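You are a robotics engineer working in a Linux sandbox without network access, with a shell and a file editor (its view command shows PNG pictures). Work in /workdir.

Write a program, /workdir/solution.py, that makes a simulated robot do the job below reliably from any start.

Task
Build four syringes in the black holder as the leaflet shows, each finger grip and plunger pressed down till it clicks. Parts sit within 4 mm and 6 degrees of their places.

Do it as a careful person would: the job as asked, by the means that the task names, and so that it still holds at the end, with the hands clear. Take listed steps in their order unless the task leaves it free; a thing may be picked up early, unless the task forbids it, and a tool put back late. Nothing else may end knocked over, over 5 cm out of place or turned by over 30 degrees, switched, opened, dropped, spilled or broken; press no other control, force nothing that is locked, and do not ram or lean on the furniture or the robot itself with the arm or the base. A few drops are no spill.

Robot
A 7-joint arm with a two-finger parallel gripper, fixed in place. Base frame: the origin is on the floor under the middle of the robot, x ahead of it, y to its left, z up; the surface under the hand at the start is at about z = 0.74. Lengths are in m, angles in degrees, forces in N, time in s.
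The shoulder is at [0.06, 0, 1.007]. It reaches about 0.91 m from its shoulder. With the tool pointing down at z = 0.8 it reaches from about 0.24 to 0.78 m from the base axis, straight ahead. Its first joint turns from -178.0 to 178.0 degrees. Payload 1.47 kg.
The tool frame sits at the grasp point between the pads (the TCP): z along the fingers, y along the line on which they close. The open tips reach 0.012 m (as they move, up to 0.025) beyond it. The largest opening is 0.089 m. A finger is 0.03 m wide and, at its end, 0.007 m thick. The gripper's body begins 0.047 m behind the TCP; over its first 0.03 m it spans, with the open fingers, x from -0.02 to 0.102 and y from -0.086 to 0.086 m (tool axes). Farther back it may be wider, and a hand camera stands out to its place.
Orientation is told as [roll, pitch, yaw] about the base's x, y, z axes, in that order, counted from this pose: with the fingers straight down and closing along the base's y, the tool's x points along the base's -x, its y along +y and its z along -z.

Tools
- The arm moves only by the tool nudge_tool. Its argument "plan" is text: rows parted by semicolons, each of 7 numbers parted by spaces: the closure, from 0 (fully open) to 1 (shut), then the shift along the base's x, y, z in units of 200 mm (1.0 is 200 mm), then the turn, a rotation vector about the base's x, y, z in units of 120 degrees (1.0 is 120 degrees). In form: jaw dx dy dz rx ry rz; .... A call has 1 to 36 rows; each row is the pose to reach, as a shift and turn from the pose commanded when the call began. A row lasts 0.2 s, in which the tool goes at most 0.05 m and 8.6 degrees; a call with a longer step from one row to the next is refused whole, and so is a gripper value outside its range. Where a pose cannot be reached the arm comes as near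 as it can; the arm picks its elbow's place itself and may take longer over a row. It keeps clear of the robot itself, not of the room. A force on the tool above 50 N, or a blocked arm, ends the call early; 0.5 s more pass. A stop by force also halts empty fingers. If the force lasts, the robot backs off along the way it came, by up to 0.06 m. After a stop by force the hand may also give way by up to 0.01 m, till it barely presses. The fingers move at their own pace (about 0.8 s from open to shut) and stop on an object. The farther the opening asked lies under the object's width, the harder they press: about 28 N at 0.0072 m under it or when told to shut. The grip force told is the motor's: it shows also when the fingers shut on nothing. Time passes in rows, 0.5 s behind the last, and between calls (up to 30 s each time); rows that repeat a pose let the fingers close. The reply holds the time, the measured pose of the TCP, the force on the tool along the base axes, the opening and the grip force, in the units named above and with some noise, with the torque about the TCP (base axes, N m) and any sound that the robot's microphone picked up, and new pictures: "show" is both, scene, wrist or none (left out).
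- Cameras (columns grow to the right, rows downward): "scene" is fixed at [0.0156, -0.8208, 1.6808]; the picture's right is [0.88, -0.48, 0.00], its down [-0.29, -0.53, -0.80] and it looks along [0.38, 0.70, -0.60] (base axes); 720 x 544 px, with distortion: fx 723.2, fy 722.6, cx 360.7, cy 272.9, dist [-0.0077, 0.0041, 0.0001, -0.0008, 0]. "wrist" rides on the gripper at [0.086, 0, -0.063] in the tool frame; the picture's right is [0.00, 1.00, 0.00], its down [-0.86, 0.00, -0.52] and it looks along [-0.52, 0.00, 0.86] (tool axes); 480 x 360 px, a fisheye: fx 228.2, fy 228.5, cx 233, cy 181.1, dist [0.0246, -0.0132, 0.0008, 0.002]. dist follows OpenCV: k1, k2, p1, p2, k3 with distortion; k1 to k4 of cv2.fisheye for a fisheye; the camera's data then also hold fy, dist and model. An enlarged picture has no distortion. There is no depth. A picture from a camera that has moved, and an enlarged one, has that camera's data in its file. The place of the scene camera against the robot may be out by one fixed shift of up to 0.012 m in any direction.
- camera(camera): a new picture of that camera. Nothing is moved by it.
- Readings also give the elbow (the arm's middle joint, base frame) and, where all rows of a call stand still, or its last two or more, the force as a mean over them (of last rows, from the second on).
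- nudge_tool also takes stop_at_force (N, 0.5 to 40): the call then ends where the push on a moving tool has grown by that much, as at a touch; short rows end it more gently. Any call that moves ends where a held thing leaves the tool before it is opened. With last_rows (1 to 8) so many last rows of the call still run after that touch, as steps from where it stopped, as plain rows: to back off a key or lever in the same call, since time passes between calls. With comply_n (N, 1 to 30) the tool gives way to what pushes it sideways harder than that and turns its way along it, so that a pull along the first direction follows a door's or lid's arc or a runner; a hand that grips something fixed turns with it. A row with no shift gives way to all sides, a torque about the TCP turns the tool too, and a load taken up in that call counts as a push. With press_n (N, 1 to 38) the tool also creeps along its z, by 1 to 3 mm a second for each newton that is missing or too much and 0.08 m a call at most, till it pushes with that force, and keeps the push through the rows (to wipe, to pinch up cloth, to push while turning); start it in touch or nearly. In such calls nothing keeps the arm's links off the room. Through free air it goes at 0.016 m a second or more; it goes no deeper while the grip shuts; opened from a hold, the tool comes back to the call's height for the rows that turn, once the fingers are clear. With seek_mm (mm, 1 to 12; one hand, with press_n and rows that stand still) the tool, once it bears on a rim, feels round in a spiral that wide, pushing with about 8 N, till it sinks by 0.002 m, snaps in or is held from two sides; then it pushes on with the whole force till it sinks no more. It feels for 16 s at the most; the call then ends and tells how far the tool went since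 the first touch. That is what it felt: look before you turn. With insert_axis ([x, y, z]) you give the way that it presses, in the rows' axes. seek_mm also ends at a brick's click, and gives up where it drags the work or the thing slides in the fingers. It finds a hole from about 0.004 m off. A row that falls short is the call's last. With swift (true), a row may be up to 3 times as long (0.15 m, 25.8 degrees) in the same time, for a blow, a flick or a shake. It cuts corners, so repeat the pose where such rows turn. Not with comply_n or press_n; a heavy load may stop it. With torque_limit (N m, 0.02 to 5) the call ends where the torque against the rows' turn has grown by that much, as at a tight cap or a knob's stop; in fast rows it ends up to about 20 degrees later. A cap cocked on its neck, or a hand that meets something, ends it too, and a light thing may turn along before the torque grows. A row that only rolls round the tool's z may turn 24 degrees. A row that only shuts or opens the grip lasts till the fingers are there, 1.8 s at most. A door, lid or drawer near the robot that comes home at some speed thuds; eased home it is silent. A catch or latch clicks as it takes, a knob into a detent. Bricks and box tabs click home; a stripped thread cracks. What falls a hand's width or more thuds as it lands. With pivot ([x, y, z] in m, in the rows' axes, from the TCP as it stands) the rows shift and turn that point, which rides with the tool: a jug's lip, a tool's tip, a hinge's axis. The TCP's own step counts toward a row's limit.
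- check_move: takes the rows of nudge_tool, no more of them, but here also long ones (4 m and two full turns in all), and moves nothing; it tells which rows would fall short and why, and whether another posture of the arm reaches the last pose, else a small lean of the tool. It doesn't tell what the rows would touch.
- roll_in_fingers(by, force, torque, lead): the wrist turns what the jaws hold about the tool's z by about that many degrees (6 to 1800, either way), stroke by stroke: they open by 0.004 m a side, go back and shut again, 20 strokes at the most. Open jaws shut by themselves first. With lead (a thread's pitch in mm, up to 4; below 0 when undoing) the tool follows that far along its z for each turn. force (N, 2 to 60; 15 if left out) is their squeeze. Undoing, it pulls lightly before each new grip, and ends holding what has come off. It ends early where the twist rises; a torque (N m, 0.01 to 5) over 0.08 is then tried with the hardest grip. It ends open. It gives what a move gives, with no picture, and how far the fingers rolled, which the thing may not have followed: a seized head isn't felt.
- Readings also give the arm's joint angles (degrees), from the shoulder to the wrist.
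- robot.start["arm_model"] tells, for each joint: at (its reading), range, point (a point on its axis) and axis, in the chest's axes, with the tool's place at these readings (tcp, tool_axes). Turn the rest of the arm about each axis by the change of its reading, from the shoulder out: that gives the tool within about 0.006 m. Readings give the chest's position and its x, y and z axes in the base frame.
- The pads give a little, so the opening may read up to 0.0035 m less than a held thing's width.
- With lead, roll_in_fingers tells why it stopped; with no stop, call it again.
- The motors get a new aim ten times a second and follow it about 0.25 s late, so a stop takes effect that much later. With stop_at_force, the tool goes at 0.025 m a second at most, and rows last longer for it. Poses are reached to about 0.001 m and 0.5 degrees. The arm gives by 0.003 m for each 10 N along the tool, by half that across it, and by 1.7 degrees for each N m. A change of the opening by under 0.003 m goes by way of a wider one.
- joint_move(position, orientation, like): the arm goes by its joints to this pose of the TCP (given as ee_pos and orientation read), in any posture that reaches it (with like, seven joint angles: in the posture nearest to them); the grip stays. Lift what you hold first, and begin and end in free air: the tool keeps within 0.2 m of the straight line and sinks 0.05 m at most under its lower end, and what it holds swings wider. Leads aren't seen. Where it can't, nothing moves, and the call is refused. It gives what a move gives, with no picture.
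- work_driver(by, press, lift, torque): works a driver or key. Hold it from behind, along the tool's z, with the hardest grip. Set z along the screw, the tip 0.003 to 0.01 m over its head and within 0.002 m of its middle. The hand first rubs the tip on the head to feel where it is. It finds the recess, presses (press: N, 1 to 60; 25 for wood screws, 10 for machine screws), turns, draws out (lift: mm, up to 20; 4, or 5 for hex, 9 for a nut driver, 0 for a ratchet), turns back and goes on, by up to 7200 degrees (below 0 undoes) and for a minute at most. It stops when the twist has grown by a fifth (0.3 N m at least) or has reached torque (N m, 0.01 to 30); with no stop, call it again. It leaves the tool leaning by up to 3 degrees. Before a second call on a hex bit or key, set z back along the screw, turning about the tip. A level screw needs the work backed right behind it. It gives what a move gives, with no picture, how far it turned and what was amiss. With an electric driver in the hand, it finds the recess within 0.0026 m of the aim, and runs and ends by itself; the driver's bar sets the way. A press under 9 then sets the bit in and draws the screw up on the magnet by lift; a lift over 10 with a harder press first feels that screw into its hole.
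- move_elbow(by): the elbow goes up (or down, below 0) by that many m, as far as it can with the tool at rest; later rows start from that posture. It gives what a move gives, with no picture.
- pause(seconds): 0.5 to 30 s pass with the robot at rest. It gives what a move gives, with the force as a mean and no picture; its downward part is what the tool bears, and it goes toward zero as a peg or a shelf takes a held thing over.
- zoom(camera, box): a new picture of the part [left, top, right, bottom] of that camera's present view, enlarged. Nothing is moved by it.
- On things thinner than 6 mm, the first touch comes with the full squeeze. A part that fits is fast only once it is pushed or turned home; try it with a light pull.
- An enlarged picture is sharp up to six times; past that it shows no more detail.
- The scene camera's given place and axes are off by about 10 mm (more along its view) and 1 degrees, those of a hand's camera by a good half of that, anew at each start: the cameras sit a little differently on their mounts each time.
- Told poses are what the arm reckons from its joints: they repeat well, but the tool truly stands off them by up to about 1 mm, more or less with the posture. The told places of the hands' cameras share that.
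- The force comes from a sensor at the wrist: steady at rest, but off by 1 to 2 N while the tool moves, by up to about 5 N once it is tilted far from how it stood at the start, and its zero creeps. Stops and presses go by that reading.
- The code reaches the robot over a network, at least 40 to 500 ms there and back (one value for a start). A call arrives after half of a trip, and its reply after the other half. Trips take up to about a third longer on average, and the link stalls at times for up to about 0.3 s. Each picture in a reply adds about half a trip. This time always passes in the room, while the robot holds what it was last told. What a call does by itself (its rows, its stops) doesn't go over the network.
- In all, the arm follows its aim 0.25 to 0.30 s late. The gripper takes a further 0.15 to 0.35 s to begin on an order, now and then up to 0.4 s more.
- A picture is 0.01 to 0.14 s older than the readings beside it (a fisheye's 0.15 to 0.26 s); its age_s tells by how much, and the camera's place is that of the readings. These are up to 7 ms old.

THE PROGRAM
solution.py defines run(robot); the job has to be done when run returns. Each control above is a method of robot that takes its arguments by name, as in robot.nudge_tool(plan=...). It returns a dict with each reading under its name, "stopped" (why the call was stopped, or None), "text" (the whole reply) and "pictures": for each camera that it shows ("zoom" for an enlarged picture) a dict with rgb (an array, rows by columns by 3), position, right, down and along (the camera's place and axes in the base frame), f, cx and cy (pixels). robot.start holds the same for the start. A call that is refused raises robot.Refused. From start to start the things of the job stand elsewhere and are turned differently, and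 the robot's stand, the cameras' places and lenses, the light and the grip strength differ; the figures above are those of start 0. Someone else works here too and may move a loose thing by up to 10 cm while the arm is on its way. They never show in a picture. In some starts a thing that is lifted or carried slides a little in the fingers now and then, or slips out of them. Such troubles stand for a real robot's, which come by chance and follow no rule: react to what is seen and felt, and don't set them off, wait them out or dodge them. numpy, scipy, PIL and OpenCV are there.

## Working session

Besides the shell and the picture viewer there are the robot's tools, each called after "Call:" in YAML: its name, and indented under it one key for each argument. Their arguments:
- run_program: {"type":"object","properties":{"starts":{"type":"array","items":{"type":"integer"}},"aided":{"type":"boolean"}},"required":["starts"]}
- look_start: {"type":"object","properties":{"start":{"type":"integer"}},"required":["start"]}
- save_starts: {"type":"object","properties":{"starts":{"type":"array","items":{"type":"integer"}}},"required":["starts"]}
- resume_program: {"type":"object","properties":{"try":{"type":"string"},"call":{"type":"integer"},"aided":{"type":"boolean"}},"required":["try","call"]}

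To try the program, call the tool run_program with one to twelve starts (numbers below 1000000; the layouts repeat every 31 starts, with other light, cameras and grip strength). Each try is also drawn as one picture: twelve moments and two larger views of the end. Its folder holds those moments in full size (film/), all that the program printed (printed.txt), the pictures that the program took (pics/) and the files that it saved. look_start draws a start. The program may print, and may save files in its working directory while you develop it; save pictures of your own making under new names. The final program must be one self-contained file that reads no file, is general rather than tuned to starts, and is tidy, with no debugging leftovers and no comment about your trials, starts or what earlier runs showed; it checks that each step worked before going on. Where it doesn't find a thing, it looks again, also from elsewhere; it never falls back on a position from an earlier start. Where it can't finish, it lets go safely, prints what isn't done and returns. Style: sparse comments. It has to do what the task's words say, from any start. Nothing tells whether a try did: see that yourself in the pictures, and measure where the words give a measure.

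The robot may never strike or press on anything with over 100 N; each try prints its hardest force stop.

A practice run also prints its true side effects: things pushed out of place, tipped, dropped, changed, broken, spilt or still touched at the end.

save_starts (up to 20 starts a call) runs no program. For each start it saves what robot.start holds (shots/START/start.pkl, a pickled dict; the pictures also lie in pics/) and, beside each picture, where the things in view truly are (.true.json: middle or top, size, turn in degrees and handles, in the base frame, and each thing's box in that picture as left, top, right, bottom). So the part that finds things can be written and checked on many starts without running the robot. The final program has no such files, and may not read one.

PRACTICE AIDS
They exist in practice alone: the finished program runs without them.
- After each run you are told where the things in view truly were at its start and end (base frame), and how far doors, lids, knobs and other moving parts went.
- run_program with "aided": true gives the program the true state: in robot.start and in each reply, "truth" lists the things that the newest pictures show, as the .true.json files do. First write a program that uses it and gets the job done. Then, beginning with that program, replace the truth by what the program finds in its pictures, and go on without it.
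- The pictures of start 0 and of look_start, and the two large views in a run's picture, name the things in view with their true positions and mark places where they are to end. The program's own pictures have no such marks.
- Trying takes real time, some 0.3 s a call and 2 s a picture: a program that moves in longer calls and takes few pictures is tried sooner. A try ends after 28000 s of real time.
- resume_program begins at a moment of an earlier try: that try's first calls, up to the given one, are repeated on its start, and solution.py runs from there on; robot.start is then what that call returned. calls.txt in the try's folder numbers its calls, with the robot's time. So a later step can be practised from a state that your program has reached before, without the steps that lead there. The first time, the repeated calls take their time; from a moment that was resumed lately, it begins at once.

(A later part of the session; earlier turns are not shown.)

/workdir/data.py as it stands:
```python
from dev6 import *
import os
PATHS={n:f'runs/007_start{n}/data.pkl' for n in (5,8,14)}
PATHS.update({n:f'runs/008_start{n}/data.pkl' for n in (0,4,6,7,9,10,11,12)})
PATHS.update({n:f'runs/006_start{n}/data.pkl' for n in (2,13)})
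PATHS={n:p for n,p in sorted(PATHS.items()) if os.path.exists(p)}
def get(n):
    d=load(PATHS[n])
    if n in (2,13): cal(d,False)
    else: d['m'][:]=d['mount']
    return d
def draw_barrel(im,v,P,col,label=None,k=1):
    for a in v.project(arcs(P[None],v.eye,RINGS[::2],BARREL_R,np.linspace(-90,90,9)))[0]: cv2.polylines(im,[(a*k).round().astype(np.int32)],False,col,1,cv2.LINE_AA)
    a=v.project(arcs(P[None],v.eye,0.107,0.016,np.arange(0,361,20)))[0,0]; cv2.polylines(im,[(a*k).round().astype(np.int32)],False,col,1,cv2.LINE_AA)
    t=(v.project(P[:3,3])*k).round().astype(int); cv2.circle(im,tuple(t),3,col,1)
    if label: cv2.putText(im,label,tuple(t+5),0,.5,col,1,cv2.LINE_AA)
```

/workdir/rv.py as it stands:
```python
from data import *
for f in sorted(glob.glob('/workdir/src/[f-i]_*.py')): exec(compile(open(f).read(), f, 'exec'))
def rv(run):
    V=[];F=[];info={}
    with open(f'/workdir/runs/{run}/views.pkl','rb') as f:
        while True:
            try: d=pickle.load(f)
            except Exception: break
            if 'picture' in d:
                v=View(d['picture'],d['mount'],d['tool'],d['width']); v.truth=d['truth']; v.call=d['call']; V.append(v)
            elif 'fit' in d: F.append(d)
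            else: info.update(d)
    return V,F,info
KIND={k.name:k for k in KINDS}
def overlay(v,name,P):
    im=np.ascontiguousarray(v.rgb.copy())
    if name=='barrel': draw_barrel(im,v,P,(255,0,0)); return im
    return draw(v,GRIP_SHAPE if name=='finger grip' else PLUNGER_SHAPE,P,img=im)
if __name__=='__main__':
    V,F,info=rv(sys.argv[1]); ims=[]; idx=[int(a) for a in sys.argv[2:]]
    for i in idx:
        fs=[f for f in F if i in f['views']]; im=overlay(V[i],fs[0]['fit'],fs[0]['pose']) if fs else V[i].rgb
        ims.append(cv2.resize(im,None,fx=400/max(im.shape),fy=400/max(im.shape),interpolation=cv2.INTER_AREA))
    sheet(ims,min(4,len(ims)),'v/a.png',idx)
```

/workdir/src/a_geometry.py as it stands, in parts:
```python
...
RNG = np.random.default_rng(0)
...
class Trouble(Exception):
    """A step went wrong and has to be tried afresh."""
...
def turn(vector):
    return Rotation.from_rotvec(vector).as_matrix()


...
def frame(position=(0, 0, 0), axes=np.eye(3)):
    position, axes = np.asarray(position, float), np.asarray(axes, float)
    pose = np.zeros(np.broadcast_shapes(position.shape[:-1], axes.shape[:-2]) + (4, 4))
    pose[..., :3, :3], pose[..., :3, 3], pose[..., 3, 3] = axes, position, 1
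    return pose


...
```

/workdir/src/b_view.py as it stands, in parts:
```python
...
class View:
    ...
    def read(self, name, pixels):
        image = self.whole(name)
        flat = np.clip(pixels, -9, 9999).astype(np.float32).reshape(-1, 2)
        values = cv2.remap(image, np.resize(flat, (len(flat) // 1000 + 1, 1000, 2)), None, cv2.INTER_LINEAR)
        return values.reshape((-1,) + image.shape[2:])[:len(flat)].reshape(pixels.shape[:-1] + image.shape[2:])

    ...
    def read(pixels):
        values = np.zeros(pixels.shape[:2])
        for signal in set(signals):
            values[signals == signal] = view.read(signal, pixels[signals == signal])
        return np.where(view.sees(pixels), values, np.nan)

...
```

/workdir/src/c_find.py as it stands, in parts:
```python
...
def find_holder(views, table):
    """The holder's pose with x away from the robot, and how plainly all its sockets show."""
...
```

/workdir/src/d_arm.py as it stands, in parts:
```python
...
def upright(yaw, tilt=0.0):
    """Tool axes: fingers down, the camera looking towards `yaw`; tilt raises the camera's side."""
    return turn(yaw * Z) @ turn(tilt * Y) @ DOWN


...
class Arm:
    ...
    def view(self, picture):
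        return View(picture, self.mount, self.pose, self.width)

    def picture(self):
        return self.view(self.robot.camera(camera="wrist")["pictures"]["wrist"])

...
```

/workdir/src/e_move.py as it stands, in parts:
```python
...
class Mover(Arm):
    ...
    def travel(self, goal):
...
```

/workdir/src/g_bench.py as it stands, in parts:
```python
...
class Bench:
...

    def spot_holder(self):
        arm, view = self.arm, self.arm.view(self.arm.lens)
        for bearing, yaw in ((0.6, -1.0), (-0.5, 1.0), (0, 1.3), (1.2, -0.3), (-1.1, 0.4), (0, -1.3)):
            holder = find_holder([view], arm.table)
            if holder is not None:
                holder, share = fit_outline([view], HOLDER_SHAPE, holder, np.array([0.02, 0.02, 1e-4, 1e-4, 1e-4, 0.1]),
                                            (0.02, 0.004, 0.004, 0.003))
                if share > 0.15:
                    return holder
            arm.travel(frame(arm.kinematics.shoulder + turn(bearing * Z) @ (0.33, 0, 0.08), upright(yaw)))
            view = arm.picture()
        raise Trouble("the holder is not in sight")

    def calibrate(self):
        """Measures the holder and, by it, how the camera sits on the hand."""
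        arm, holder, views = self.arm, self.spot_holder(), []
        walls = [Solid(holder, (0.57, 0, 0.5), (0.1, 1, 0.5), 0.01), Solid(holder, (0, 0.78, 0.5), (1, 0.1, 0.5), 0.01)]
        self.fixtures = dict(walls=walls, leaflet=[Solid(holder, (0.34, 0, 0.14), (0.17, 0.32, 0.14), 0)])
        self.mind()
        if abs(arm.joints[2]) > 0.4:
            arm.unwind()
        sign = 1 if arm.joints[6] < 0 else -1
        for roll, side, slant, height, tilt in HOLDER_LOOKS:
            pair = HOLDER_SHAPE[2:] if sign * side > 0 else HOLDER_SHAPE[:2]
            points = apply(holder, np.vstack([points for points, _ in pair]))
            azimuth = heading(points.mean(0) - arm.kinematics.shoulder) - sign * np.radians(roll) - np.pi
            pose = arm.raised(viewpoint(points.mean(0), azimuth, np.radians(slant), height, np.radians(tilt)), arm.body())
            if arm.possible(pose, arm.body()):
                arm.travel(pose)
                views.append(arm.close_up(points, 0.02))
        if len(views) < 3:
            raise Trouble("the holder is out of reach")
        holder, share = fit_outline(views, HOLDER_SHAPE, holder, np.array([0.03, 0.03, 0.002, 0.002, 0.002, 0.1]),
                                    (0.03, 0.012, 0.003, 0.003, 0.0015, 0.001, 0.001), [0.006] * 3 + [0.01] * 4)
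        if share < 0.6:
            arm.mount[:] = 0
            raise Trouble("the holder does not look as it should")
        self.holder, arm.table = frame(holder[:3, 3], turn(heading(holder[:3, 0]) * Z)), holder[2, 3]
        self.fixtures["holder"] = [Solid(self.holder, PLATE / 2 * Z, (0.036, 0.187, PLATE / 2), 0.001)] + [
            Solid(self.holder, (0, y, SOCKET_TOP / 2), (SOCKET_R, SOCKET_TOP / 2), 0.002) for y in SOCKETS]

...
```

```bash
cd /workdir && python3 - <<'EOF'
p='src/g_bench.py'; s=open(p).read()
old=s[s.index('    def spot_holder'):s.index('    def calibrate')]
new='''    def spot_holder(self):
        arm, views = self.arm, [self.arm.view(self.arm.lens)]
        for look in ((0.6, -1.0), (-0.5, 1.0), (-1.1, 0.4), (0, 1.3), (0, -1.3), (1.2, -0.3)):
            bearing, yaw = look + RNG.uniform(-0.15, 0.15, 2)
            arm.travel(frame(arm.kinematics.shoulder + turn(bearing * Z) @ (0.33, 0, 0.08), upright(yaw)))
            views.append(arm.picture())
            if len(views) > 2:
                holder, score = find_holder(views[-4:], arm.table)
                if score > 0.32 - 0.02 * len(views):
                    return holder
        raise Trouble("the holder is not in sight")

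'''
s=s.replace(old,new)
open(p,'w').write(s)
EOF
grep '^##' runs/012_start35/calls.log | sed -n '/\[498/,/\[600/p' | cut -c1-200;  grep '^##' runs/012_start45/calls.log | sed -n '/\[97 /,/\[500/p' | cut -c1-200 | grep -v 'fit barrel\|PICKED barrel'
```

```text
## [498 t=985] nudge_tool stopped in row 7: the held thing left the tool; the commanded pose is now the measured one | heard None
## [498 t=985] Setback: stopped in row 7: the held thing left the tool; the commanded pose is now the measured one.
## [520 t=1002] noted finger grip: [ 0.361 -0.025  0.747]* [0.654 0.221 0.747]* [0.482 0.407 0.746] [0.454 0.438 0.747] [0.504 0.378 0.746]
## [520 t=1002] looked around for finger grip
## [523 t=1010]   fit finger grip v[177] ok q=0.99/0.99 [0.4803 0.4053 0.7471] tilt 1.7 err [ 0. -2.  2.] ttilt 0
## [528 t=1021]   fit finger grip v[178] ok q=0.99/0.99 [ 0.3605 -0.0255  0.7467] tilt 1.4 err [-1. -1.  2.] ttilt 0
## [531 t=1026]   fit finger grip v[179] ok q=0.99/0.99 [ 0.3603 -0.0254  0.7466] tilt 1.5 err [-2. -1.  2.] ttilt 0
## [533 t=1030] PICKED finger grip swing -0.0 roll 0.0 at [ 0.   0.  25.6] w 39/59 width 0.0389 q [ 20.  -6. -26. 164. -11.  21.  97.]
## [537 t=1036]   fit finger grip v[180] ok q=0.99/0.99 [ 0.5356 -0.0033  0.9297] tilt 2.5 err [-1. -1.  1.] ttilt 2
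## [537 t=1036]   in hand swing -2.4 roll 0.2 at [-0.5  1.3 26.3] w 39/59
## [537 t=1036]   seated v180 q=0.67 [ 0.5368 -0.0038  0.8026] tilt 0.5 err [-1. -2.  2.] ttilt 0
## [537 t=1036]   mouth [-0.6 -0.6  0. ]
## [538 t=1039] INJECT grip left loose
## [543 t=1046]   fit finger grip v[181] ok q=1.00/1.00 [ 0.5367 -0.0043  0.8584] tilt 1.4 err [-1. -2.  2.] ttilt 0
## [543 t=1046] CONFIRM finger grip -0.160 sure True clicked False astray 1.0 mm 0.6 deg
## [547 t=1052]   fit finger grip v[182] ok q=0.96/0.96 [ 0.5364 -0.004   0.858 ] tilt 2.0 err [-2. -2.  2.] ttilt 0
## [550 t=1057]   fit finger grip v[183] ok q=0.99/0.99 [ 0.5364 -0.0037  0.8577] tilt 1.3 err [-2. -2.  2.] ttilt 0
## [552 t=1060] PICKED finger grip swing -0.0 roll 0.0 at [ 0.   0.  25.6] w 39/59 width 0.0389 q [ 24.   8. -24. 124.   3.  48.  89.]
## [554 t=1063]   pushed True height 0.2 clicks 2
## [558 t=1068]   fit finger grip v[184] ok q=1.00/1.00 [ 0.5372 -0.0036  0.857 ] tilt 1.7 err [-1. -2.  2.] ttilt 0
## [558 t=1068] CONFIRM finger grip -0.160 sure True clicked True astray 0.2 mm 0.6 deg
## [558 t=1068] CORRECTED finger grip astray 0.2 mm 0.6 deg
## [564 t=1082]   fit finger grip v[185] ok q=0.99/0.99 [0.6541 0.2222 0.7467] tilt 0.9 err [ 0. -1.  2.] ttilt 180
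## [567 t=1087]   fit finger grip v[186] ok q=0.99/0.99 [0.6541 0.222  0.7465] tilt 0.7 err [ 0. -1.  2.] ttilt 180
## [569 t=1090] PICKED finger grip swing -0.0 roll 0.0 at [ 0.   0.  25.6] w 39/59 width 0.0389 q [ 16.  46.   5.  85.  -4.  50. -69.]
## [573 t=1096]   fit finger grip v[187] ok q=0.97/0.97 [0.537  0.2511 0.9307] tilt 0.2 err [-0. -2.  2.] ttilt 179
## [573 t=1096]   in hand swing -0.2 roll -0.1 at [-0.2 -0.6 26.1] w 39/59
## [573 t=1096]   seated v187 q=0.67 [0.5379 0.2518 0.8026] tilt 0.4 err [-0. -1.  1.] ttilt 0
## [573 t=1096]   mouth [0.3 0.6 0. ]
## [575 t=1101]   pushed False height 5.1 clicks 2
## [577 t=1104] Setback: a finger grip did not go in.
## [582 t=1114]   fit finger grip v[188] ok q=0.97/0.97 [0.5353 0.2494 0.9313] tilt 0.8 err [-2. -2.  1.] ttilt 179
## [582 t=1114]   in hand swing 0.4 roll 0.5 at [ 1.3  1.5 26. ] w 39/59
## [582 t=1114]   seated v188 q=0.61 [0.5374 0.2514 0.8026] tilt 0.4 err [-1. -2.  2.] ttilt 0
## [582 t=1114]   mouth [-0.6 -0.3  0. ]
## [584 t=1119]   pushed False height 5.2 clicks 2
## [586 t=1122] Setback: a finger grip did not go in.
## [591 t=1132]   fit finger grip v[189] ok q=0.96/0.96 [0.5351 0.2506 0.9302] tilt 0.5 err [ 0. -1.  1.] ttilt 180
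## [591 t=1132]   in hand swing 0.8 roll 0.8 at [-0.2 -0.7 27. ] w 39/59
## [591 t=1132]   seated v189 q=0.56 [0.5376 0.2522 0.8026] tilt 0.7 err [-0. -1.  2.] ttilt 0
## [591 t=1132]   mouth [-0.3  1.3  0. ]
## [593 t=1137]   pushed False height 4.7 clicks 2
## [595 t=1140] Setback: a finger grip did not go in.
## [599 t=1144]   fit finger grip v[190] ok q=0.80/0.99 [0.5373 0.2514 0.931 ] tilt 1.1 err [-1. -2.  1.] ttilt 179
## [599 t=1144]   in hand swing 0.6 roll 1.7 at [-0.3 -0.5 27.2] w 39/59
## [599 t=1144]   seated v190 q=0.56 [0.5377 0.2522 0.8026] tilt 0.7 err [-0. -1.  2.] ttilt 0
## [599 t=1144]   mouth [0.  1.3 0. ]
## [601 t=1150]   pushed False height 4.7 clicks 2
## [603 t=1152] Setback: a finger grip did not go in.
## [607 t=1157]   fit finger grip v[191] ok q=0.98/0.98 [0.5372 0.3162 0.9315] tilt 0.9 err [ 0. -2.  1.] ttilt 179
## [607 t=1157]   in hand swing -0.3 roll 1.2 at [-0.4 -0.5 27. ] w 39/59
## [607 t=1157]   seated v191 q=0.65 [0.539  0.316  0.8026] tilt 1.3 err [ 1. -2.  1.] ttilt 2
## [607 t=1157]   mouth [ 2.2 -1.   0. ]
## [609 t=1163]   pushed False height 4.6 clicks 2
## [611 t=1166] Setback: a finger grip did not go in.
## [616 t=1174]   fit finger grip v[192] ok q=0.97/0.97 [0.3467 0.2377 0.777 ] tilt 0.9 err [-0. -0.  1.] ttilt 179
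## [616 t=1174]   in hand swing -0.3 roll 2.2 at [ 0.3 -0.7 26. ] w 39/59
## [621 t=1184] ASIDE finger grip
## [624 t=1188]   fit finger grip v[193] ok q=0.99/0.99 [0.3452 0.2363 0.7469] tilt 1.4 err [-1. -1.  2.] ttilt 180
## [628 t=1194]   fit finger grip v[194] ok q=0.98/0.98 [0.48   0.4063 0.7465] tilt 1.0 err [-0. -1.  2.] ttilt 0
## [631 t=1199]   fit finger grip v[195] ok q=0.97/0.97 [0.4799 0.4067 0.7465] tilt 0.9 err [-0. -0.  2.] ttilt 0
## [633 t=1203] PICKED finger grip swing -0.0 roll 0.0 at [ 0.   0.  25.6] w 39/59 width 0.0376 q [ 27.  38.  19. 100. -15.  44. -53.]
## [637 t=1209]   fit finger grip v[196] ok q=0.98/0.98 [0.537  0.2503 0.9299] tilt 0.7 err [-0. -2.  1.] ttilt 1
## [637 t=1209]   in hand swing -0.5 roll -0.2 at [-1.  -0.6 26.6] w 39/59
## [637 t=1209]   seated v196 q=0.52 [0.5377 0.2522 0.8026] tilt 0.7 err [-0. -1.  2.] ttilt 0
## [637 t=1209]   mouth [0.  1.3 0. ]
## [639 t=1215]   pushed True height -0.4 clicks 3
## [643 t=1220]   fit finger grip v[197] ok q=1.00/1.00 [0.5374 0.2521 0.8562] tilt 0.5 err [-1. -1.  1.] ttilt 1
## [643 t=1220] CONFIRM finger grip 0.095 sure True clicked True astray 0.7 mm 0.1 deg
## [648 t=1232]   fit finger grip v[198] ok q=1.00/1.00 [0.3451 0.2353 0.7465] tilt 1.5 err [-1. -2.  1.] ttilt 180
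## [651 t=1237]   fit finger grip v[199] ok q=0.99/0.99 [0.3449 0.2355 0.7464] tilt 1.5 err [-1. -1.  1.] ttilt 180
## [653 t=1240] PICKED finger grip swing -0.0 roll 0.0 at [ 0.   0.  25.6] w 39/59 width 0.0389 q [ 17.   6.  22. 150. -10.  24. 108.]
## [657 t=1250]   fit finger grip v[200] ok q=0.97/0.97 [0.5374 0.3147 0.9309] tilt 1.3 err [-1. -1.  1.] ttilt 179
## [657 t=1250]   in hand swing -1.2 roll -0.4 at [-1.7 -0.3 25.7] w 39/59
## [657 t=1250]   seated v200 q=0.57 [0.5387 0.3162 0.8026] tilt 0.9 err [ 1. -2.  1.] ttilt 1
## [657 t=1250]   mouth [ 1.6 -0.6  0. ]
## [659 t=1255]   pushed False height 5.0 clicks 3
## [661 t=1258] Setback: a finger grip did not go in.
## [665 t=1262]   fit finger grip v[201] ok q=0.98/0.98 [0.5373 0.3165 0.931 ] tilt 0.4 err [-1. -1.  1.] ttilt 180
## [665 t=1262]   in hand swing -1.7 roll -0.6 at [-1.8 -0.5 25.8] w 39/59
## [665 t=1262]   seated v201 q=0.57 [0.5385 0.3165 0.8026] tilt 0.7 err [ 1. -1.  1.] ttilt 1
## [665 t=1262]   mouth [ 1.3 -0.   0. ]
## [667 t=1267]   pushed False height 5.1 clicks 3
## [669 t=1270] Setback: a finger grip did not go in.
## [673 t=1274]   fit finger grip v[202] ok q=0.98/0.98 [0.5374 0.3163 0.9309] tilt 0.5 err [-1. -2.  1.] ttilt 179
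## [673 t=1274]   in hand swing -1.1 roll -0.6 at [-1.7 -0.4 26. ] w 39/59
## [673 t=1274]   seated v202 q=0.63 [0.5388 0.3167 0.8026] tilt 1.0 err [ 1. -1.  1.] ttilt 1
## [673 t=1274]   mouth [1.9 0.3 0. ]
## [675 t=1279]   pushed False height 4.7 clicks 3
## [677 t=1282] Setback: a finger grip did not go in.
## [681 t=1287]   fit finger grip v[203] ok q=0.95/0.95 [0.5374 0.3163 0.9311] tilt 0.2 err [-1. -2.  1.] ttilt 180
## [681 t=1287]   in hand swing -1.0 roll -0.6 at [-1.6 -0.6 25.7] w 39/59
## [681 t=1287]   seated v203 q=0.60 [0.5382 0.3167 0.8026] tilt 0.4 err [ 0. -1.  1.] ttilt 1
## [681 t=1287]   mouth [0.6 0.3 0. ]
## [683 t=1292]   pushed False height 5.1 clicks 3
## [685 t=1295] Setback: a finger grip did not go in.
## [690 t=1305]   fit finger grip v[204] ok q=0.97/0.97 [0.5364 0.3153 0.9312] tilt 1.0 err [-1. -2.  1.] ttilt 179
## [690 t=1305]   in hand swing -0.6 roll -0.1 at [-0.4  1.1 25.6] w 39/59
## [690 t=1305]   seated v204 q=0.53 [0.5379 0.316  0.8026] tilt 0.5 err [-0. -2.  1.] ttilt 1
## [690 t=1305]   mouth [-0. -1.  0.]
## [692 t=1310]   pushed False height 5.0 clicks 3
## [694 t=1313] Setback: a finger grip did not go in.
## [700 t=1328]   fit finger grip v[205] ok q=0.98/0.98 [0.2568 0.3261 0.7769] tilt 1.2 err [-1. -1.  1.] ttilt 179
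## [700 t=1328]   in hand swing 0.3 roll -0.1 at [-0.1 -0.4 25. ] w 39/59
## [705 t=1338] ASIDE finger grip
## [708 t=1342]   fit finger grip v[206] ok q=1.00/1.00 [0.2581 0.3267 0.7469] tilt 1.3 err [-1. -1.  2.] ttilt 180
## [713 t=1354]   fit finger grip v[207] ok q=1.00/1.00 [0.2589 0.3266 0.7463] tilt 1.3 err [-0. -1.  1.] ttilt 180
## [716 t=1359]   fit finger grip v[208] ok q=0.99/0.99 [0.2589 0.3266 0.7464] tilt 1.2 err [-0. -1.  1.] ttilt 180
## [718 t=1363] PICKED finger grip swing -0.0 roll 0.0 at [ 0.   0.  25.6] w 39/59 width 0.0389 q [ 17.  10.  40. 148. -16.  25.  70.]
## [722 t=1372]   fit finger grip v[209] ok q=0.98/0.98 [0.5373 0.3162 0.9295] tilt 0.6 err [-1. -1.  1.] ttilt 179
## [722 t=1372]   in hand swing -0.6 roll -0.2 at [-0.3 -0.6 26.5] w 39/59
## [722 t=1372]   seated v209 q=0.57 [0.538  0.3168 0.8026] tilt 0.4 err [ 0. -1.  1.] ttilt 1
## [722 t=1372]   mouth [0.3 0.6 0. ]
## [724 t=1376]   pushed False height 5.0 clicks 3
## [726 t=1379] Setback: a finger grip did not go in.
## [731 t=1388]   fit finger grip v[210] ok q=0.98/0.98 [0.3463 0.2374 0.7771] tilt 0.4 err [-1. -1.  1.] ttilt 180
## [731 t=1388]   in hand swing -0.3 roll -0.0 at [ 1.2 -0.6 26.3] w 39/59
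## [736 t=1398] ASIDE finger grip
## [738 t=1402] unwound [  39.  -11.    0.  112.   -0.   80. -114.]
## [738 t=1402] Not done: 1 x finger grip not fitted; 4 x plunger not fitted.
## [738 t=1402] real 1540 cpu 69 pics 211 MB 291
## [97 t=182] INJECT drop finger grip 0.086
## [99 t=186] Setback: injected.
## [113 t=211] INJECT drop barrel 0.111
## [114 t=213] nudge_tool  | heard thud
## [115 t=215] Setback: injected.
## [136 t=228] noted barrel: [ 0.694 -0.013  0.794]* [ 0.616 -0.203  0.76 ]* [ 0.821 -0.013  0.794]* [ 0.588 -0.1    0.763] [ 0.738 -0.034  0.758] [ 0.68  -0.049  0.783] [ 0.716 -0.022  0.766] [ 0.577
## [136 t=228] looked around for barrel
## [156 t=256] noted finger grip: [ 0.638 -0.293  0.745] [ 0.716 -0.217  0.745] [ 0.688 -0.243  0.744] [ 0.677 -0.302  0.745]
## [156 t=256] looked around for finger grip
## [165 t=280]   fit finger grip v[76] ok q=1.00/1.00 [ 0.7202 -0.2156  0.7457] tilt 0.8 err [0. 0. 1.] ttilt 180
## [170 t=290]   fit finger grip v[77] ok q=0.84/0.84 [ 0.7202 -0.2155  0.7463] tilt 1.4 err [0. 1. 1.] ttilt 180
## [173 t=295]   fit finger grip v[78] ok q=0.97/0.97 [ 0.7204 -0.2156  0.7465] tilt 1.5 err [0. 0. 2.] ttilt 180
## [175 t=298] PICKED finger grip swing -14.0 roll 0.0 at [-9.2  0.  28.8] w 39/49 width 0.0388 q [-10.  50. -12.  80.  28.  39. -47.]
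## [180 t=309]   fit finger grip v[79] ok q=0.94/0.94 [ 0.3932 -0.1704  0.7742] tilt 1.2 err [ 0. -0.  0.] ttilt 178
## [180 t=309]   in hand swing -15.0 roll 0.7 at [-10.4   0.   29.3] w 39/49
## [185 t=318] ASIDE finger grip
## [200 t=346]   in hand swing -0.5 roll 0.2 at [ -0.7  -0.6 116.3] w 32/52
## [200 t=346]   mouth [0. 0. 0.]
## [203 t=354]   pushed True height 1.5 clicks 0
## [207 t=359]   seated v83 q=0.58 [ 0.4852 -0.3461  0.8016] tilt 0.2 err [ 0. -0.  1.] ttilt 0
## [207 t=359] CONFIRM barrel -0.160 sure True clicked False 
## [222 t=391]   in hand swing 30.0 roll 0.8 at [ 53.2  -1.4 103.1] w 32/52
## [222 t=391]   mouth [0. 0. 0.]
## [225 t=403]   pushed True height 0.1 clicks 0
## [229 t=408]   seated v87 q=0.41 [ 0.5302 -0.3008  0.8016] tilt 1.1 err [-1.  0.  1.] ttilt 0
## [229 t=408] CONFIRM barrel -0.095 sure True clicked False 
## [245 t=443]   in hand swing 56.4 roll -0.8 at [80.4  3.  74.7] w 32/45
## [245 t=443]   mouth [0. 0. 0.]
## [248 t=455]   pushed True height 0.6 clicks 0
## [252 t=460]   seated v91 q=0.13 [ 0.7135 -0.1196  0.8015] tilt 2.1 err [ 2.  1. -0.] ttilt 2
## [252 t=460] CONFIRM barrel 0.160 sure False clicked False 
## [255 t=465]   seated v92 q=0.51 [ 0.7117 -0.1212  0.8016] tilt 1.0 err [ 1. -0. -0.] ttilt 2
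## [255 t=465] CONFIRM barrel 0.160 sure True clicked False 
## [271 t=498]   in hand swing 60.5 roll 0.5 at [85.7 -0.6 69. ] w 32/52
## [271 t=498]   mouth [0. 0. 0.]
## [274 t=506]   pushed True height -0.1 clicks 0
## [278 t=511]   seated v96 q=0.11 [ 0.6668 -0.1677  0.8015] tilt 2.1 err [ 1. -2. -0.] ttilt 0
## [278 t=511] CONFIRM barrel 0.095 sure False clicked False 
## [281 t=518]   seated v97 q=0.68 [ 0.6659 -0.1664  0.8016] tilt 0.3 err [-0. -0. -0.] ttilt 0
## [281 t=518] CONFIRM barrel 0.095 sure True clicked False 
## [284 t=523]   fit finger grip v[98] ok q=0.99/0.99 [ 0.3935 -0.17    0.7465] tilt 1.7 err [ 0. -0.  2.] ttilt 180
## [287 t=528]   fit finger grip v[99] ok q=1.00/1.00 [ 0.6427 -0.2943  0.7454] tilt 0.9 err [-0.  1.  0.] ttilt 0
## [290 t=532]   fit finger grip v[100] NO q=0.00/0.00 [ 0.6882 -0.2425  0.7442] tilt 0.0 err [45. 52. -1.] ttilt 0
## [294 t=542]   fit finger grip v[100, 101] NO q=0.00/0.00 [ 0.6882 -0.2425  0.7442] tilt 0.0 err [45. 52. -1.] ttilt 0
## [297 t=546]   fit finger grip v[102] NO q=0.14/0.14 [ 0.6767 -0.3021  0.7447] tilt 0.0 err [34. -7. -0.] ttilt 0
## [301 t=557]   fit finger grip v[102, 103] NO q=0.04/0.10 [ 0.6767 -0.3021  0.7447] tilt 0.0 err [34. -7. -0.] ttilt 0
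## [317 t=588] noted finger grip: [ 0.643 -0.294  0.745]* [ 0.393 -0.17   0.747]* [ 0.431 -0.314  0.745] [ 0.268 -0.346  0.745]
## [317 t=588] surveyed again
## [320 t=596]   fit finger grip v[109] ok q=0.97/0.97 [ 0.4314 -0.3142  0.7465] tilt 1.8 err [0. 1. 1.] ttilt 0
## [323 t=600]   fit finger grip v[110] ok q=1.00/1.00 [ 0.2696 -0.3477  0.7459] tilt 0.3 err [1. 0. 1.] ttilt 0
## [328 t=610]   fit finger grip v[111] ok q=0.99/0.99 [ 0.643  -0.2939  0.7463] tilt 1.8 err [-0.  1.  1.] ttilt 0
## [331 t=614]   fit finger grip v[112] ok q=0.98/0.98 [ 0.643  -0.2939  0.746 ] tilt 1.6 err [-0.  1.  1.] ttilt 0
## [333 t=618] PICKED finger grip swing -0.0 roll 0.0 at [ 0.   0.  25.6] w 39/59 width 0.0384 q [ -36.   52.   13.   75.  -13.   57. -151.]
## [337 t=627]   fit finger grip v[113] ok q=0.98/0.98 [ 0.7117 -0.12    0.9284] tilt 0.5 err [-0.  0.  0.] ttilt 1
## [337 t=627]   in hand swing -0.2 roll -0.8 at [-0.3 -0.1 27.2] w 39/59
## [337 t=627]   seated v113 q=0.51 [ 0.7118 -0.1215  0.8015] tilt 1.3 err [ 1. -0. -0.] ttilt 2
## [337 t=627]   mouth [ 0.2 -2.5  0. ]
## [338 t=629] INJECT yaw
## [340 t=633]   pushed True height 0.5 clicks 1
## [344 t=638]   fit finger grip v[114] ok q=1.00/1.00 [ 0.7123 -0.1199  0.8571] tilt 2.3 err [1. 0. 2.] ttilt 0
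## [344 t=638] CONFIRM finger grip 0.160 sure True clicked True astray 1.0 mm 4.5 deg
## [348 t=647]   fit finger grip v[115] ok q=1.00/1.00 [ 0.7113 -0.1195  0.8563] tilt 1.3 err [0. 1. 1.] ttilt 0
< truncated lines 184-238 >
...  0.7461] tilt 1.8 err [ 0. -0.  1.] ttilt 180
## [477 t=849]   fit finger grip v[155] ok q=0.99/0.99 [ 0.3399 -0.1083  0.746 ] tilt 1.5 err [-0. -0.  1.] ttilt 180
## [479 t=852] PICKED finger grip swing -0.0 roll 0.0 at [ 0.   0.  25.6] w 39/59 width 0.0388 q [-10.  -6. -12. 165.  -6.  20.  50.]
## [483 t=861]   fit finger grip v[156] ok q=0.98/0.98 [ 0.5315 -0.3     0.9293] tilt 1.1 err [0. 0. 0.] ttilt 178
## [483 t=861]   in hand swing -1.0 roll -0.4 at [ 0.   0.2 26.1] w 39/59
## [483 t=861]   seated v156 q=0.52 [ 0.5313 -0.3003  0.8016] tilt 0.2 err [0. 1. 1.] ttilt 0
## [483 t=861]   mouth [ 0.5 -0.   0. ]
## [485 t=865]   pushed False height 5.3 clicks 2
## [487 t=868] Setback: a finger grip did not go in.
## [492 t=878]   fit finger grip v[157] ok q=0.98/0.98 [ 0.5313 -0.2996  0.9306] tilt 0.7 err [0. 0. 1.] ttilt 180
## [492 t=878]   in hand swing -0.5 roll -0.0 at [-0.7  0.3 26.1] w 39/59
## [492 t=878]   seated v157 q=0.61 [ 0.531  -0.3004  0.8016] tilt 0.2 err [-0.  1.  1.] ttilt 0
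## [492 t=878]   mouth [-0.2 -0.2  0. ]
## [494 t=882]   pushed False height 5.4 clicks 2
## [496 t=885] Setback: a finger grip did not go in.
## [501 t=894]   fit finger grip v[158] ok q=0.97/0.97 [ 0.5309 -0.2996  0.93  ] tilt 0.4 err [-0. -1. -0.] ttilt 180
## [501 t=894]   in hand swing -0.2 roll -0.3 at [-0.2 -0.  26.2] w 39/59
## [501 t=894]   seated v158 q=0.53 [ 0.5312 -0.3004  0.8016] tilt 0.2 err [0. 1. 1.] ttilt 0
## [501 t=894]   mouth [ 0.2 -0.2  0. ]
## [503 t=899]   pushed False height 5.2 clicks 2
## [505 t=902] Setback: a finger grip did not go in.
## [510 t=912]   fit finger grip v[159] ok q=0.99/0.99 [ 0.5308 -0.2993  0.9306] tilt 0.9 err [-0.  1.  1.] ttilt 180
## [510 t=912]   in hand swing 0.6 roll -0.2 at [-0.8  0.3 25.8] w 39/59
## [510 t=912]   seated v159 q=0.61 [ 0.5309 -0.3003  0.8016] tilt 0.2 err [-0.  1.  1.] ttilt 0
## [510 t=912]   mouth [-0.5  0.   0. ]
## [512 t=916]   pushed False height 5.3 clicks 2
## [514 t=919] Setback: a finger grip did not go in.
## [519 t=929]   fit finger grip v[160] ok q=0.96/0.96 [ 0.4858 -0.3453  0.9303] tilt 0.6 err [-0. -0.  0.] ttilt 180
## [519 t=929]   in hand swing 1.1 roll -0.4 at [ 0.2  0.  26.1] w 39/59
## [519 t=929]   seated v160 q=0.58 [ 0.4853 -0.346   0.8016] tilt 0.3 err [0. 0. 1.] ttilt 0
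## [519 t=929]   mouth [0.5 0.5 0. ]
## [521 t=934]   pushed False height 5.0 clicks 2
## [523 t=937] Setback: a finger grip did not go in.
## [529 t=951]   fit finger grip v[161] ok q=0.98/0.98 [ 0.3086 -0.2956  0.776 ] tilt 1.2 err [1. 0. 1.] ttilt 179
## [529 t=951]   in hand swing 1.7 roll 0.4 at [-0.3  0.4 25.3] w 39/59
## [534 t=960] ASIDE finger grip
## [537 t=963]   fit finger grip v[162] ok q=0.99/0.99 [ 0.3073 -0.2964  0.7465] tilt 1.4 err [-1.  1.  1.] ttilt 180
## [542 t=976]   fit finger grip v[163] ok q=1.00/1.00 [0.4578 0.0217 0.7462] tilt 1.1 err [1. 1. 1.] ttilt 0
## [545 t=981]   fit finger grip v[164] ok q=0.99/0.99 [0.4578 0.0215 0.746 ] tilt 0.7 err [1. 1. 1.] ttilt 0
## [547 t=984] PICKED finger grip swing -0.0 roll 0.0 at [ 0.   0.  25.6] w 39/59 width 0.0388 q [ 39.  12. -34. 144.  15.  26. -71.]
## [551 t=994]   fit finger grip v[165] ok q=0.99/0.99 [ 0.4857 -0.3444  0.9285] tilt 1.3 err [ 1.  2. -1.] ttilt 1
## [551 t=994]   in hand swing 1.1 roll 0.8 at [-1.7 -0.2 26.8] w 39/59
## [551 t=994]   seated v165 q=0.59 [ 0.4854 -0.3463  0.8016] tilt 0.4 err [ 0. -0.  1.] ttilt 0
## [551 t=994]   mouth [ 0.7 -0.2  0. ]
## [553 t=998]   pushed True height 0.2 clicks 3
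## [557 t=1004]   fit finger grip v[166] ok q=1.00/1.00 [ 0.4857 -0.3469  0.8569] tilt 2.2 err [1. 0. 2.] ttilt 0
## [557 t=1004] CONFIRM finger grip -0.160 sure True clicked True astray 0.9 mm 1.2 deg
## [562 t=1015]   fit finger grip v[167] ok q=1.00/1.00 [ 0.3082 -0.2965  0.746 ] tilt 0.8 err [0. 0. 1.] ttilt 180
## [565 t=1020]   fit finger grip v[168] ok q=0.99/0.99 [ 0.308  -0.2968  0.7458] tilt 0.8 err [0. 0. 1.] ttilt 180
## [567 t=1023] PICKED finger grip swing -0.0 roll 0.0 at [ 0.   0.  25.6] w 39/59 width 0.0388 q [   4.   13.  -51.  146.   25.   27. -101.]
## [571 t=1033]   fit finger grip v[169] ok q=0.98/0.98 [ 0.5313 -0.2994  0.9284] tilt 0.4 err [ 0.  1. -1.] ttilt 179
## [571 t=1033]   in hand swing -0.4 roll 0.2 at [-1.2 -0.1 27. ] w 39/59
## [571 t=1033]   seated v169 q=0.70 [ 0.5309 -0.3005  0.8016] tilt 0.3 err [-0.  0.  1.] ttilt 0
## [571 t=1033]   mouth [-0.5 -0.5  0. ]
## [573 t=1037]   pushed False height 4.8 clicks 3
## [575 t=1040] Setback: a finger grip did not go in.
## [580 t=1050]   fit finger grip v[170] ok q=0.87/0.87 [ 0.5318 -0.2994  0.9311] tilt 1.4 err [ 1. -0.  0.] ttilt 179
## [580 t=1050]   in hand swing -0.9 roll -0.5 at [-0.1  0.4 26.4] w 39/59
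## [580 t=1050]   seated v170 q=0.68 [ 0.531  -0.3002  0.8016] tilt 0.2 err [-0.  1.  1.] ttilt 0
## [580 t=1050]   mouth [-0.2  0.2  0. ]
## [582 t=1055]   pushed False height 5.5 clicks 3
## [584 t=1057] Setback: a finger grip did not go in.
## [588 t=1062]   fit finger grip v[171] ok q=0.87/0.89 [ 0.5311 -0.3014  0.9286] tilt 3.0 err [ 0. -1. -1.] ttilt 179
## [588 t=1062]   in hand swing -3.6 roll -1.6 at [-1.5  0.6 27.8] w 39/59
## [588 t=1062]   seated v171 q=0.71 [ 0.5311 -0.3001  0.8016] tilt 0.2 err [0. 1. 1.] ttilt 0
## [588 t=1062]   mouth [0.  0.5 0. ]
## [590 t=1066]   pushed False height 4.0 clicks 3
## [592 t=1069] Setback: a finger grip did not go in.
## [596 t=1074]   fit finger grip v[172] ok q=0.86/0.88 [ 0.5311 -0.2977  0.9329] tilt 3.3 err [0. 1. 2.] ttilt 177
## [596 t=1074]   in hand swing -0.7 roll -0.6 at [ 1.3  0.1 24.7] w 39/59
## [596 t=1074]   seated v172 q=0.70 [ 0.5312 -0.3     0.8016] tilt 0.4 err [ 0.  0. -0.] ttilt 0
## [596 t=1074]   mouth [0.2 0.7 0. ]
## [598 t=1078]   pushed False height 6.9 clicks 3
## [600 t=1081] Setback: a finger grip did not go in.
## [604 t=1085]   fit finger grip v[173] ok q=0.87/0.87 [ 0.5308 -0.3019  0.9268] tilt 2.4 err [-0. -1. -1.] ttilt 178
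## [604 t=1085]   in hand swing -2.9 roll -1.4 at [-1.   0.6 27.6] w 39/59
## [604 t=1085]   seated v173 q=0.69 [ 0.5311 -0.3001  0.8016] tilt 0.2 err [ 0. -0. -0.] ttilt 0
## [604 t=1085]   mouth [0.  0.5 0. ]
## [606 t=1091]   pushed False height 4.0 clicks 3
## [608 t=1094] Setback: a finger grip did not go in.
## [613 t=1103]   fit finger grip v[174] ok q=0.97/0.97 [ 0.3933 -0.1682  0.776 ] tilt 2.2 err [-1. -0. -0.] ttilt 177
## [613 t=1103]   in hand swing -1.9 roll 0.3 at [-0.5 -0.3 26.4] w 39/59
## [618 t=1112] ASIDE finger grip
## [621 t=1116]   fit finger grip v[175] ok q=1.00/1.00 [ 0.3942 -0.1697  0.7463] tilt 1.1 err [0. 0. 1.] ttilt 180
## [625 t=1123]   fit finger grip v[176] ok q=0.99/0.99 [ 0.3941 -0.1698  0.7459] tilt 1.2 err [0. 0. 1.] ttilt 180
## [628 t=1128]   fit finger grip v[177] ok q=0.97/0.97 [ 0.3938 -0.1698  0.7459] tilt 1.2 err [-0.  0.  1.] ttilt 180
## [630 t=1131] PICKED finger grip swing -0.0 roll 0.0 at [ 0.   0.  25.6] w 39/59 width 0.0376 q [-15.   6. -11. 150.   3.  23.  17.]
## [634 t=1138]   fit finger grip v[178] ok q=0.96/0.96 [ 0.5317 -0.2998  0.9294] tilt 0.6 err [-0.  0.  0.] ttilt 179
## [634 t=1138]   in hand swing -0.6 roll -0.1 at [ 0.7  0.1 26.2] w 39/59
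## [634 t=1138]   seated v178 q=0.55 [ 0.5314 -0.3007  0.8016] tilt 0.5 err [ 0. -1. -0.] ttilt 1
## [634 t=1138]   mouth [ 0.7 -0.7  0. ]
## [636 t=1143]   pushed False height 5.7 clicks 3
## [638 t=1145] Setback: a finger grip did not go in.
## [643 t=1155]   fit finger grip v[179] ok q=0.95/0.95 [ 0.531  -0.2995  0.9295] tilt 0.5 err [-0.  0.  0.] ttilt 179
## [643 t=1155]   in hand swing -0.2 roll -0.1 at [-0.1  0.5 26.2] w 39/59
## [643 t=1155]   seated v179 q=0.64 [ 0.531  -0.3004  0.8016] tilt 0.2 err [-0. -0. -0.] ttilt 1
## [643 t=1155]   mouth [-0.2 -0.2  0. ]
## [645 t=1160]   pushed False height 5.5 clicks 3
## [647 t=1162] Setback: a finger grip did not go in.
## [651 t=1167]   fit finger grip v[180] ok q=0.96/0.96 [ 0.5312 -0.3001  0.9304] tilt 0.2 err [0. 1. 0.] ttilt 179
## [651 t=1167]   in hand swing -0.1 roll -0.1 at [ 0.1  0.5 26. ] w 39/59
## [651 t=1167]   seated v180 q=0.64 [ 0.5308 -0.3004  0.8016] tilt 0.4 err [-0. -0.  1.] ttilt 0
## [651 t=1167]   mouth [-0.7 -0.2  0. ]
## [653 t=1171]   pushed False height 5.6 clicks 3
## [655 t=1174] Setback: a finger grip did not go in.
## [659 t=1178]   fit finger grip v[181] ok q=0.97/0.97 [ 0.5317 -0.3     0.93  ] tilt 0.9 err [1. 1. 1.] ttilt 180
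## [659 t=1178]   in hand swing 0.7 roll -0.1 at [-0.1  0.6 26.1] w 39/59
## [659 t=1178]   seated v181 q=0.59 [ 0.5309 -0.3003  0.8016] tilt 0.2 err [-0. -0.  1.] ttilt 0
## [659 t=1178]   mouth [-0.5  0.   0. ]
## [661 t=1183]   pushed False height 5.4 clicks 3
## [663 t=1185] Setback: a finger grip did not go in.
## [668 t=1195]   fit finger grip v[182] ok q=0.97/0.97 [ 0.5313 -0.2993  0.9306] tilt 0.7 err [ 0. -0.  1.] ttilt 179
## [668 t=1195]   in hand swing 1.2 roll -0.2 at [ 0.6  0.3 25.8] w 39/59
## [668 t=1195]   seated v182 q=0.52 [ 0.5312 -0.3004  0.8016] tilt 0.2 err [ 0. -0.  1.] ttilt 0
## [668 t=1195]   mouth [ 0.2 -0.2  0. ]
## [670 t=1200]   pushed False height 5.4 clicks 3
## [672 t=1203] Setback: a finger grip did not go in.
## [677 t=1214]   fit finger grip v[183] ok q=0.99/0.99 [ 0.4144 -0.1472  0.7751] tilt 0.7 err [-1.  1.  1.] ttilt 179
## [677 t=1214]   in hand swing 1.6 roll 0.6 at [ 0.2  0.4 25.5] w 39/59
## [682 t=1223] ASIDE finger grip
## [685 t=1226]   fit finger grip v[184] ok q=0.99/0.99 [ 0.4154 -0.1484  0.7463] tilt 1.6 err [ 0. -0.  1.] ttilt 180
## [690 t=1237]   fit finger grip v[185] ok q=1.00/1.00 [ 0.4157 -0.1478  0.7463] tilt 1.3 err [1. 0. 1.] ttilt 180
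## [693 t=1242]   fit finger grip v[186] ok q=0.98/0.98 [ 0.4156 -0.1479  0.7459] tilt 0.9 err [1. 0. 1.] ttilt 180
## [695 t=1246] PICKED finger grip swing -0.0 roll 0.0 at [ 0.   0.  25.6] w 39/59 width 0.0388 q [  4.   9. -26. 146.  10.  27. -88.]
## [699 t=1252]   fit finger grip v[187] ok q=0.88/0.91 [ 0.5298 -0.3003  0.9281] tilt 2.3 err [-1. -0. -1.] ttilt 179
## [699 t=1252]   in hand swing -2.4 roll 0.2 at [-1.6 -0.2 27.6] w 39/59
## [699 t=1252]   seated v187 q=0.58 [ 0.5311 -0.3001  0.8016] tilt 0.2 err [ 0. -0.  1.] ttilt 0
## [699 t=1252]   mouth [0.  0.5 0. ]
## [701 t=1256]   pushed False height 4.5 clicks 3
## [703 t=1259] Setback: a finger grip did not go in.
## [707 t=1263]   fit finger grip v[188] ok q=0.88/0.90 [ 0.5305 -0.2996  0.9296] tilt 1.4 err [-1.  0. -1.] ttilt 178
## [707 t=1263]   in hand swing -2.5 roll 1.7 at [-1.5 -0.6 27.7] w 39/59
## [707 t=1263]   seated v188 q=0.60 [ 0.531  -0.3     0.8016] tilt 0.4 err [-0.  0.  1.] ttilt 0
## [707 t=1263]   mouth [-0.2  0.7  0. ]
## [709 t=1268]   pushed False height 4.7 clicks 3
## [711 t=1271] Setback: a finger grip did not go in.
## [715 t=1275]   fit finger grip v[189] ok q=0.87/0.87 [ 0.5314 -0.3     0.9305] tilt 1.8 err [-1.  0. -0.] ttilt 177
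## [715 t=1275]   in hand swing -1.6 roll 0.1 at [-0.9 -0.3 27.3] w 39/59
## [715 t=1275]   seated v189 q=0.60 [ 0.531  -0.3002  0.8016] tilt 0.2 err [-0. -0.  1.] ttilt 0
## [715 t=1275]   mouth [-0.2  0.2  0. ]
## [717 t=1280]   pushed False height 4.6 clicks 3
## [719 t=1283] Setback: a finger grip did not go in.
## [723 t=1287]   fit finger grip v[190] ok q=0.88/0.89 [ 0.5293 -0.3     0.9281] tilt 3.5 err [-2.  0. -3.] ttilt 179
## [723 t=1287]   in hand swing -4.9 roll 0.5 at [-2.4 -0.3 29. ] w 39/59
## [723 t=1287]   seated v190 q=0.66 [ 0.5313 -0.3003  0.8016] tilt 0.2 err [ 0. -0.  1.] ttilt 0
## [723 t=1287]   mouth [ 0.5 -0.   0. ]
## [727 t=1297]   pushed True height 2.0 clicks 3
## [731 t=1302]   fit finger grip v[191] ok q=1.00/1.00 [ 0.5341 -0.3008  0.8617] tilt 2.1 err [0. 0. 2.] ttilt 180
## [731 t=1302] CONFIRM finger grip -0.095 sure True clicked False astray 3.2 mm 1.4 deg
## [735 t=1311]   fit finger grip v[192] ok q=1.00/1.00 [ 0.5336 -0.3005  0.8608] tilt 1.5 err [-0.  0.  1.] ttilt 180
## [738 t=1316]   fit finger grip v[193] ok q=1.00/1.00 [ 0.5339 -0.3002  0.8607] tilt 0.9 err [-0.  1.  1.] ttilt 180
## [740 t=1320] PICKED finger grip swing -0.0 roll 0.0 at [ 0.   0.  25.6] w 39/59 width 0.0388 q [ 10.  31. -50. 101.  26.  60.  87.]
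## [742 t=1322]   pushed False height 5.7 clicks 3
## [746 t=1327]   fit finger grip v[194] ok q=1.00/1.00 [ 0.5311 -0.3005  0.861 ] tilt 1.6 err [0. 0. 1.] ttilt 180
## [746 t=1327] CONFIRM finger grip -0.095 sure True clicked False astray 0.3 mm 0.1 deg
## [746 t=1327] CORRECTED finger grip astray 0.3 mm 0.1 deg
## [750 t=1332]   fit finger grip v[195] ok q=1.00/1.00 [ 0.5307 -0.3005  0.8611] tilt 1.8 err [-0.  1.  1.] ttilt 180
## [753 t=1337]   fit finger grip v[196] ok q=0.96/0.96 [ 0.5312 -0.3002  0.8607] tilt 1.2 err [0. 1. 1.] ttilt 180
## [755 t=1341] PICKED finger grip swing -0.0 roll 0.0 at [ 0.   0.  25.6] w 39/59 width 0.0388 q [ 10.  30. -49. 102.  25.  59.  86.]
## [757 t=1344]   pushed False height 5.2 clicks 3
## [761 t=1348]   fit finger grip v[197] ok q=1.00/1.00 [ 0.5312 -0.3001  0.8608] tilt 1.6 err [ 0. -0.  1.] ttilt 180
## [761 t=1348] CONFIRM finger grip -0.095 sure True clicked False astray 0.2 mm 0.0 deg
## [761 t=1348] CORRECTED finger grip astray 0.2 mm 0.0 deg
## [766 t=1359]   fit finger grip v[198] ok q=0.91/0.91 [ 0.5318 -0.3002  0.8608] tilt 0.7 err [ 1. -0.  1.] ttilt 180
## [769 t=1364]   fit finger grip v[199] ok q=0.96/0.96 [ 0.5315 -0.3004  0.8606] tilt 0.4 err [ 1. -0.  1.] ttilt 180
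## [771 t=1367] PICKED finger grip swing -0.0 roll 0.0 at [ 0.   0.  25.6] w 39/59 width 0.0388 q [-14.  23. -22. 103.  11.  56. -85.]
## [773 t=1370]   pushed False height 5.5 clicks 3
## [777 t=1375]   fit finger grip v[200] ok q=0.93/0.93 [ 0.5316 -0.3003  0.8606] tilt 0.3 err [1. 1. 1.] ttilt 180
## [777 t=1375] CONFIRM finger grip -0.095 sure True clicked False astray 0.5 mm 0.0 deg
## [777 t=1375] CORRECTED finger grip astray 0.5 mm 0.0 deg
## [780 t=1379]   fit plunger v[201] ok q=0.65/0.67 [ 0.5116 -0.4955  0.8085] tilt 0.2 err [1. 2. 2.] ttilt 0
## [783 t=1383]   fit plunger v[202] ok q=0.79/0.79 [ 0.4926 -0.5424  0.8083] tilt 0.2 err [1. 1. 1.] ttilt 0
## [787 t=1395]   fit plunger v[203] ok q=0.91/0.91 [ 0.455  -0.6358  0.8073] tilt 0.0 err [0. 0. 0.] ttilt 0
## [790 t=1399]   fit plunger v[204] ok q=0.85/0.85 [ 0.4731 -0.5892  0.8082] tilt 0.0 err [-1.  1.  1.] ttilt 0
## [794 t=1406]   fit plunger v[205] ok q=0.84/0.84 [ 0.5108 -0.4971  0.8086] tilt 0.2 err [-0. -0.  2.] ttilt 0
## [797 t=1411]   fit plunger v[206] ok q=0.85/0.85 [ 0.511  -0.497   0.8078] tilt 0.2 err [0. 0. 1.] ttilt 0
## [799 t=1415] PICKED plunger swing -0.0 roll 0.0 at [  0.    0.  120.4] w 25/45 width 0.0249 q [-22.  56. -48.  64.  40.  76.  48.]
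## [802 t=1419] INJECT drop plunger 0.052
## [804 t=1423] Setback: injected.
## [807 t=1429] unwound [-46. -12.  -2. 112.  -0.  79.  45.]
## [807 t=1429] Not done: 4 x plunger not fitted; a finger grip is not properly seated.
## [807 t=1429] real 1701 cpu 70 pics 207 MB 291
```

```bash
cd /workdir
python3 rv.py 012_start35 185 186 187 193 177 178 180 194
```

```text
(no output)
```

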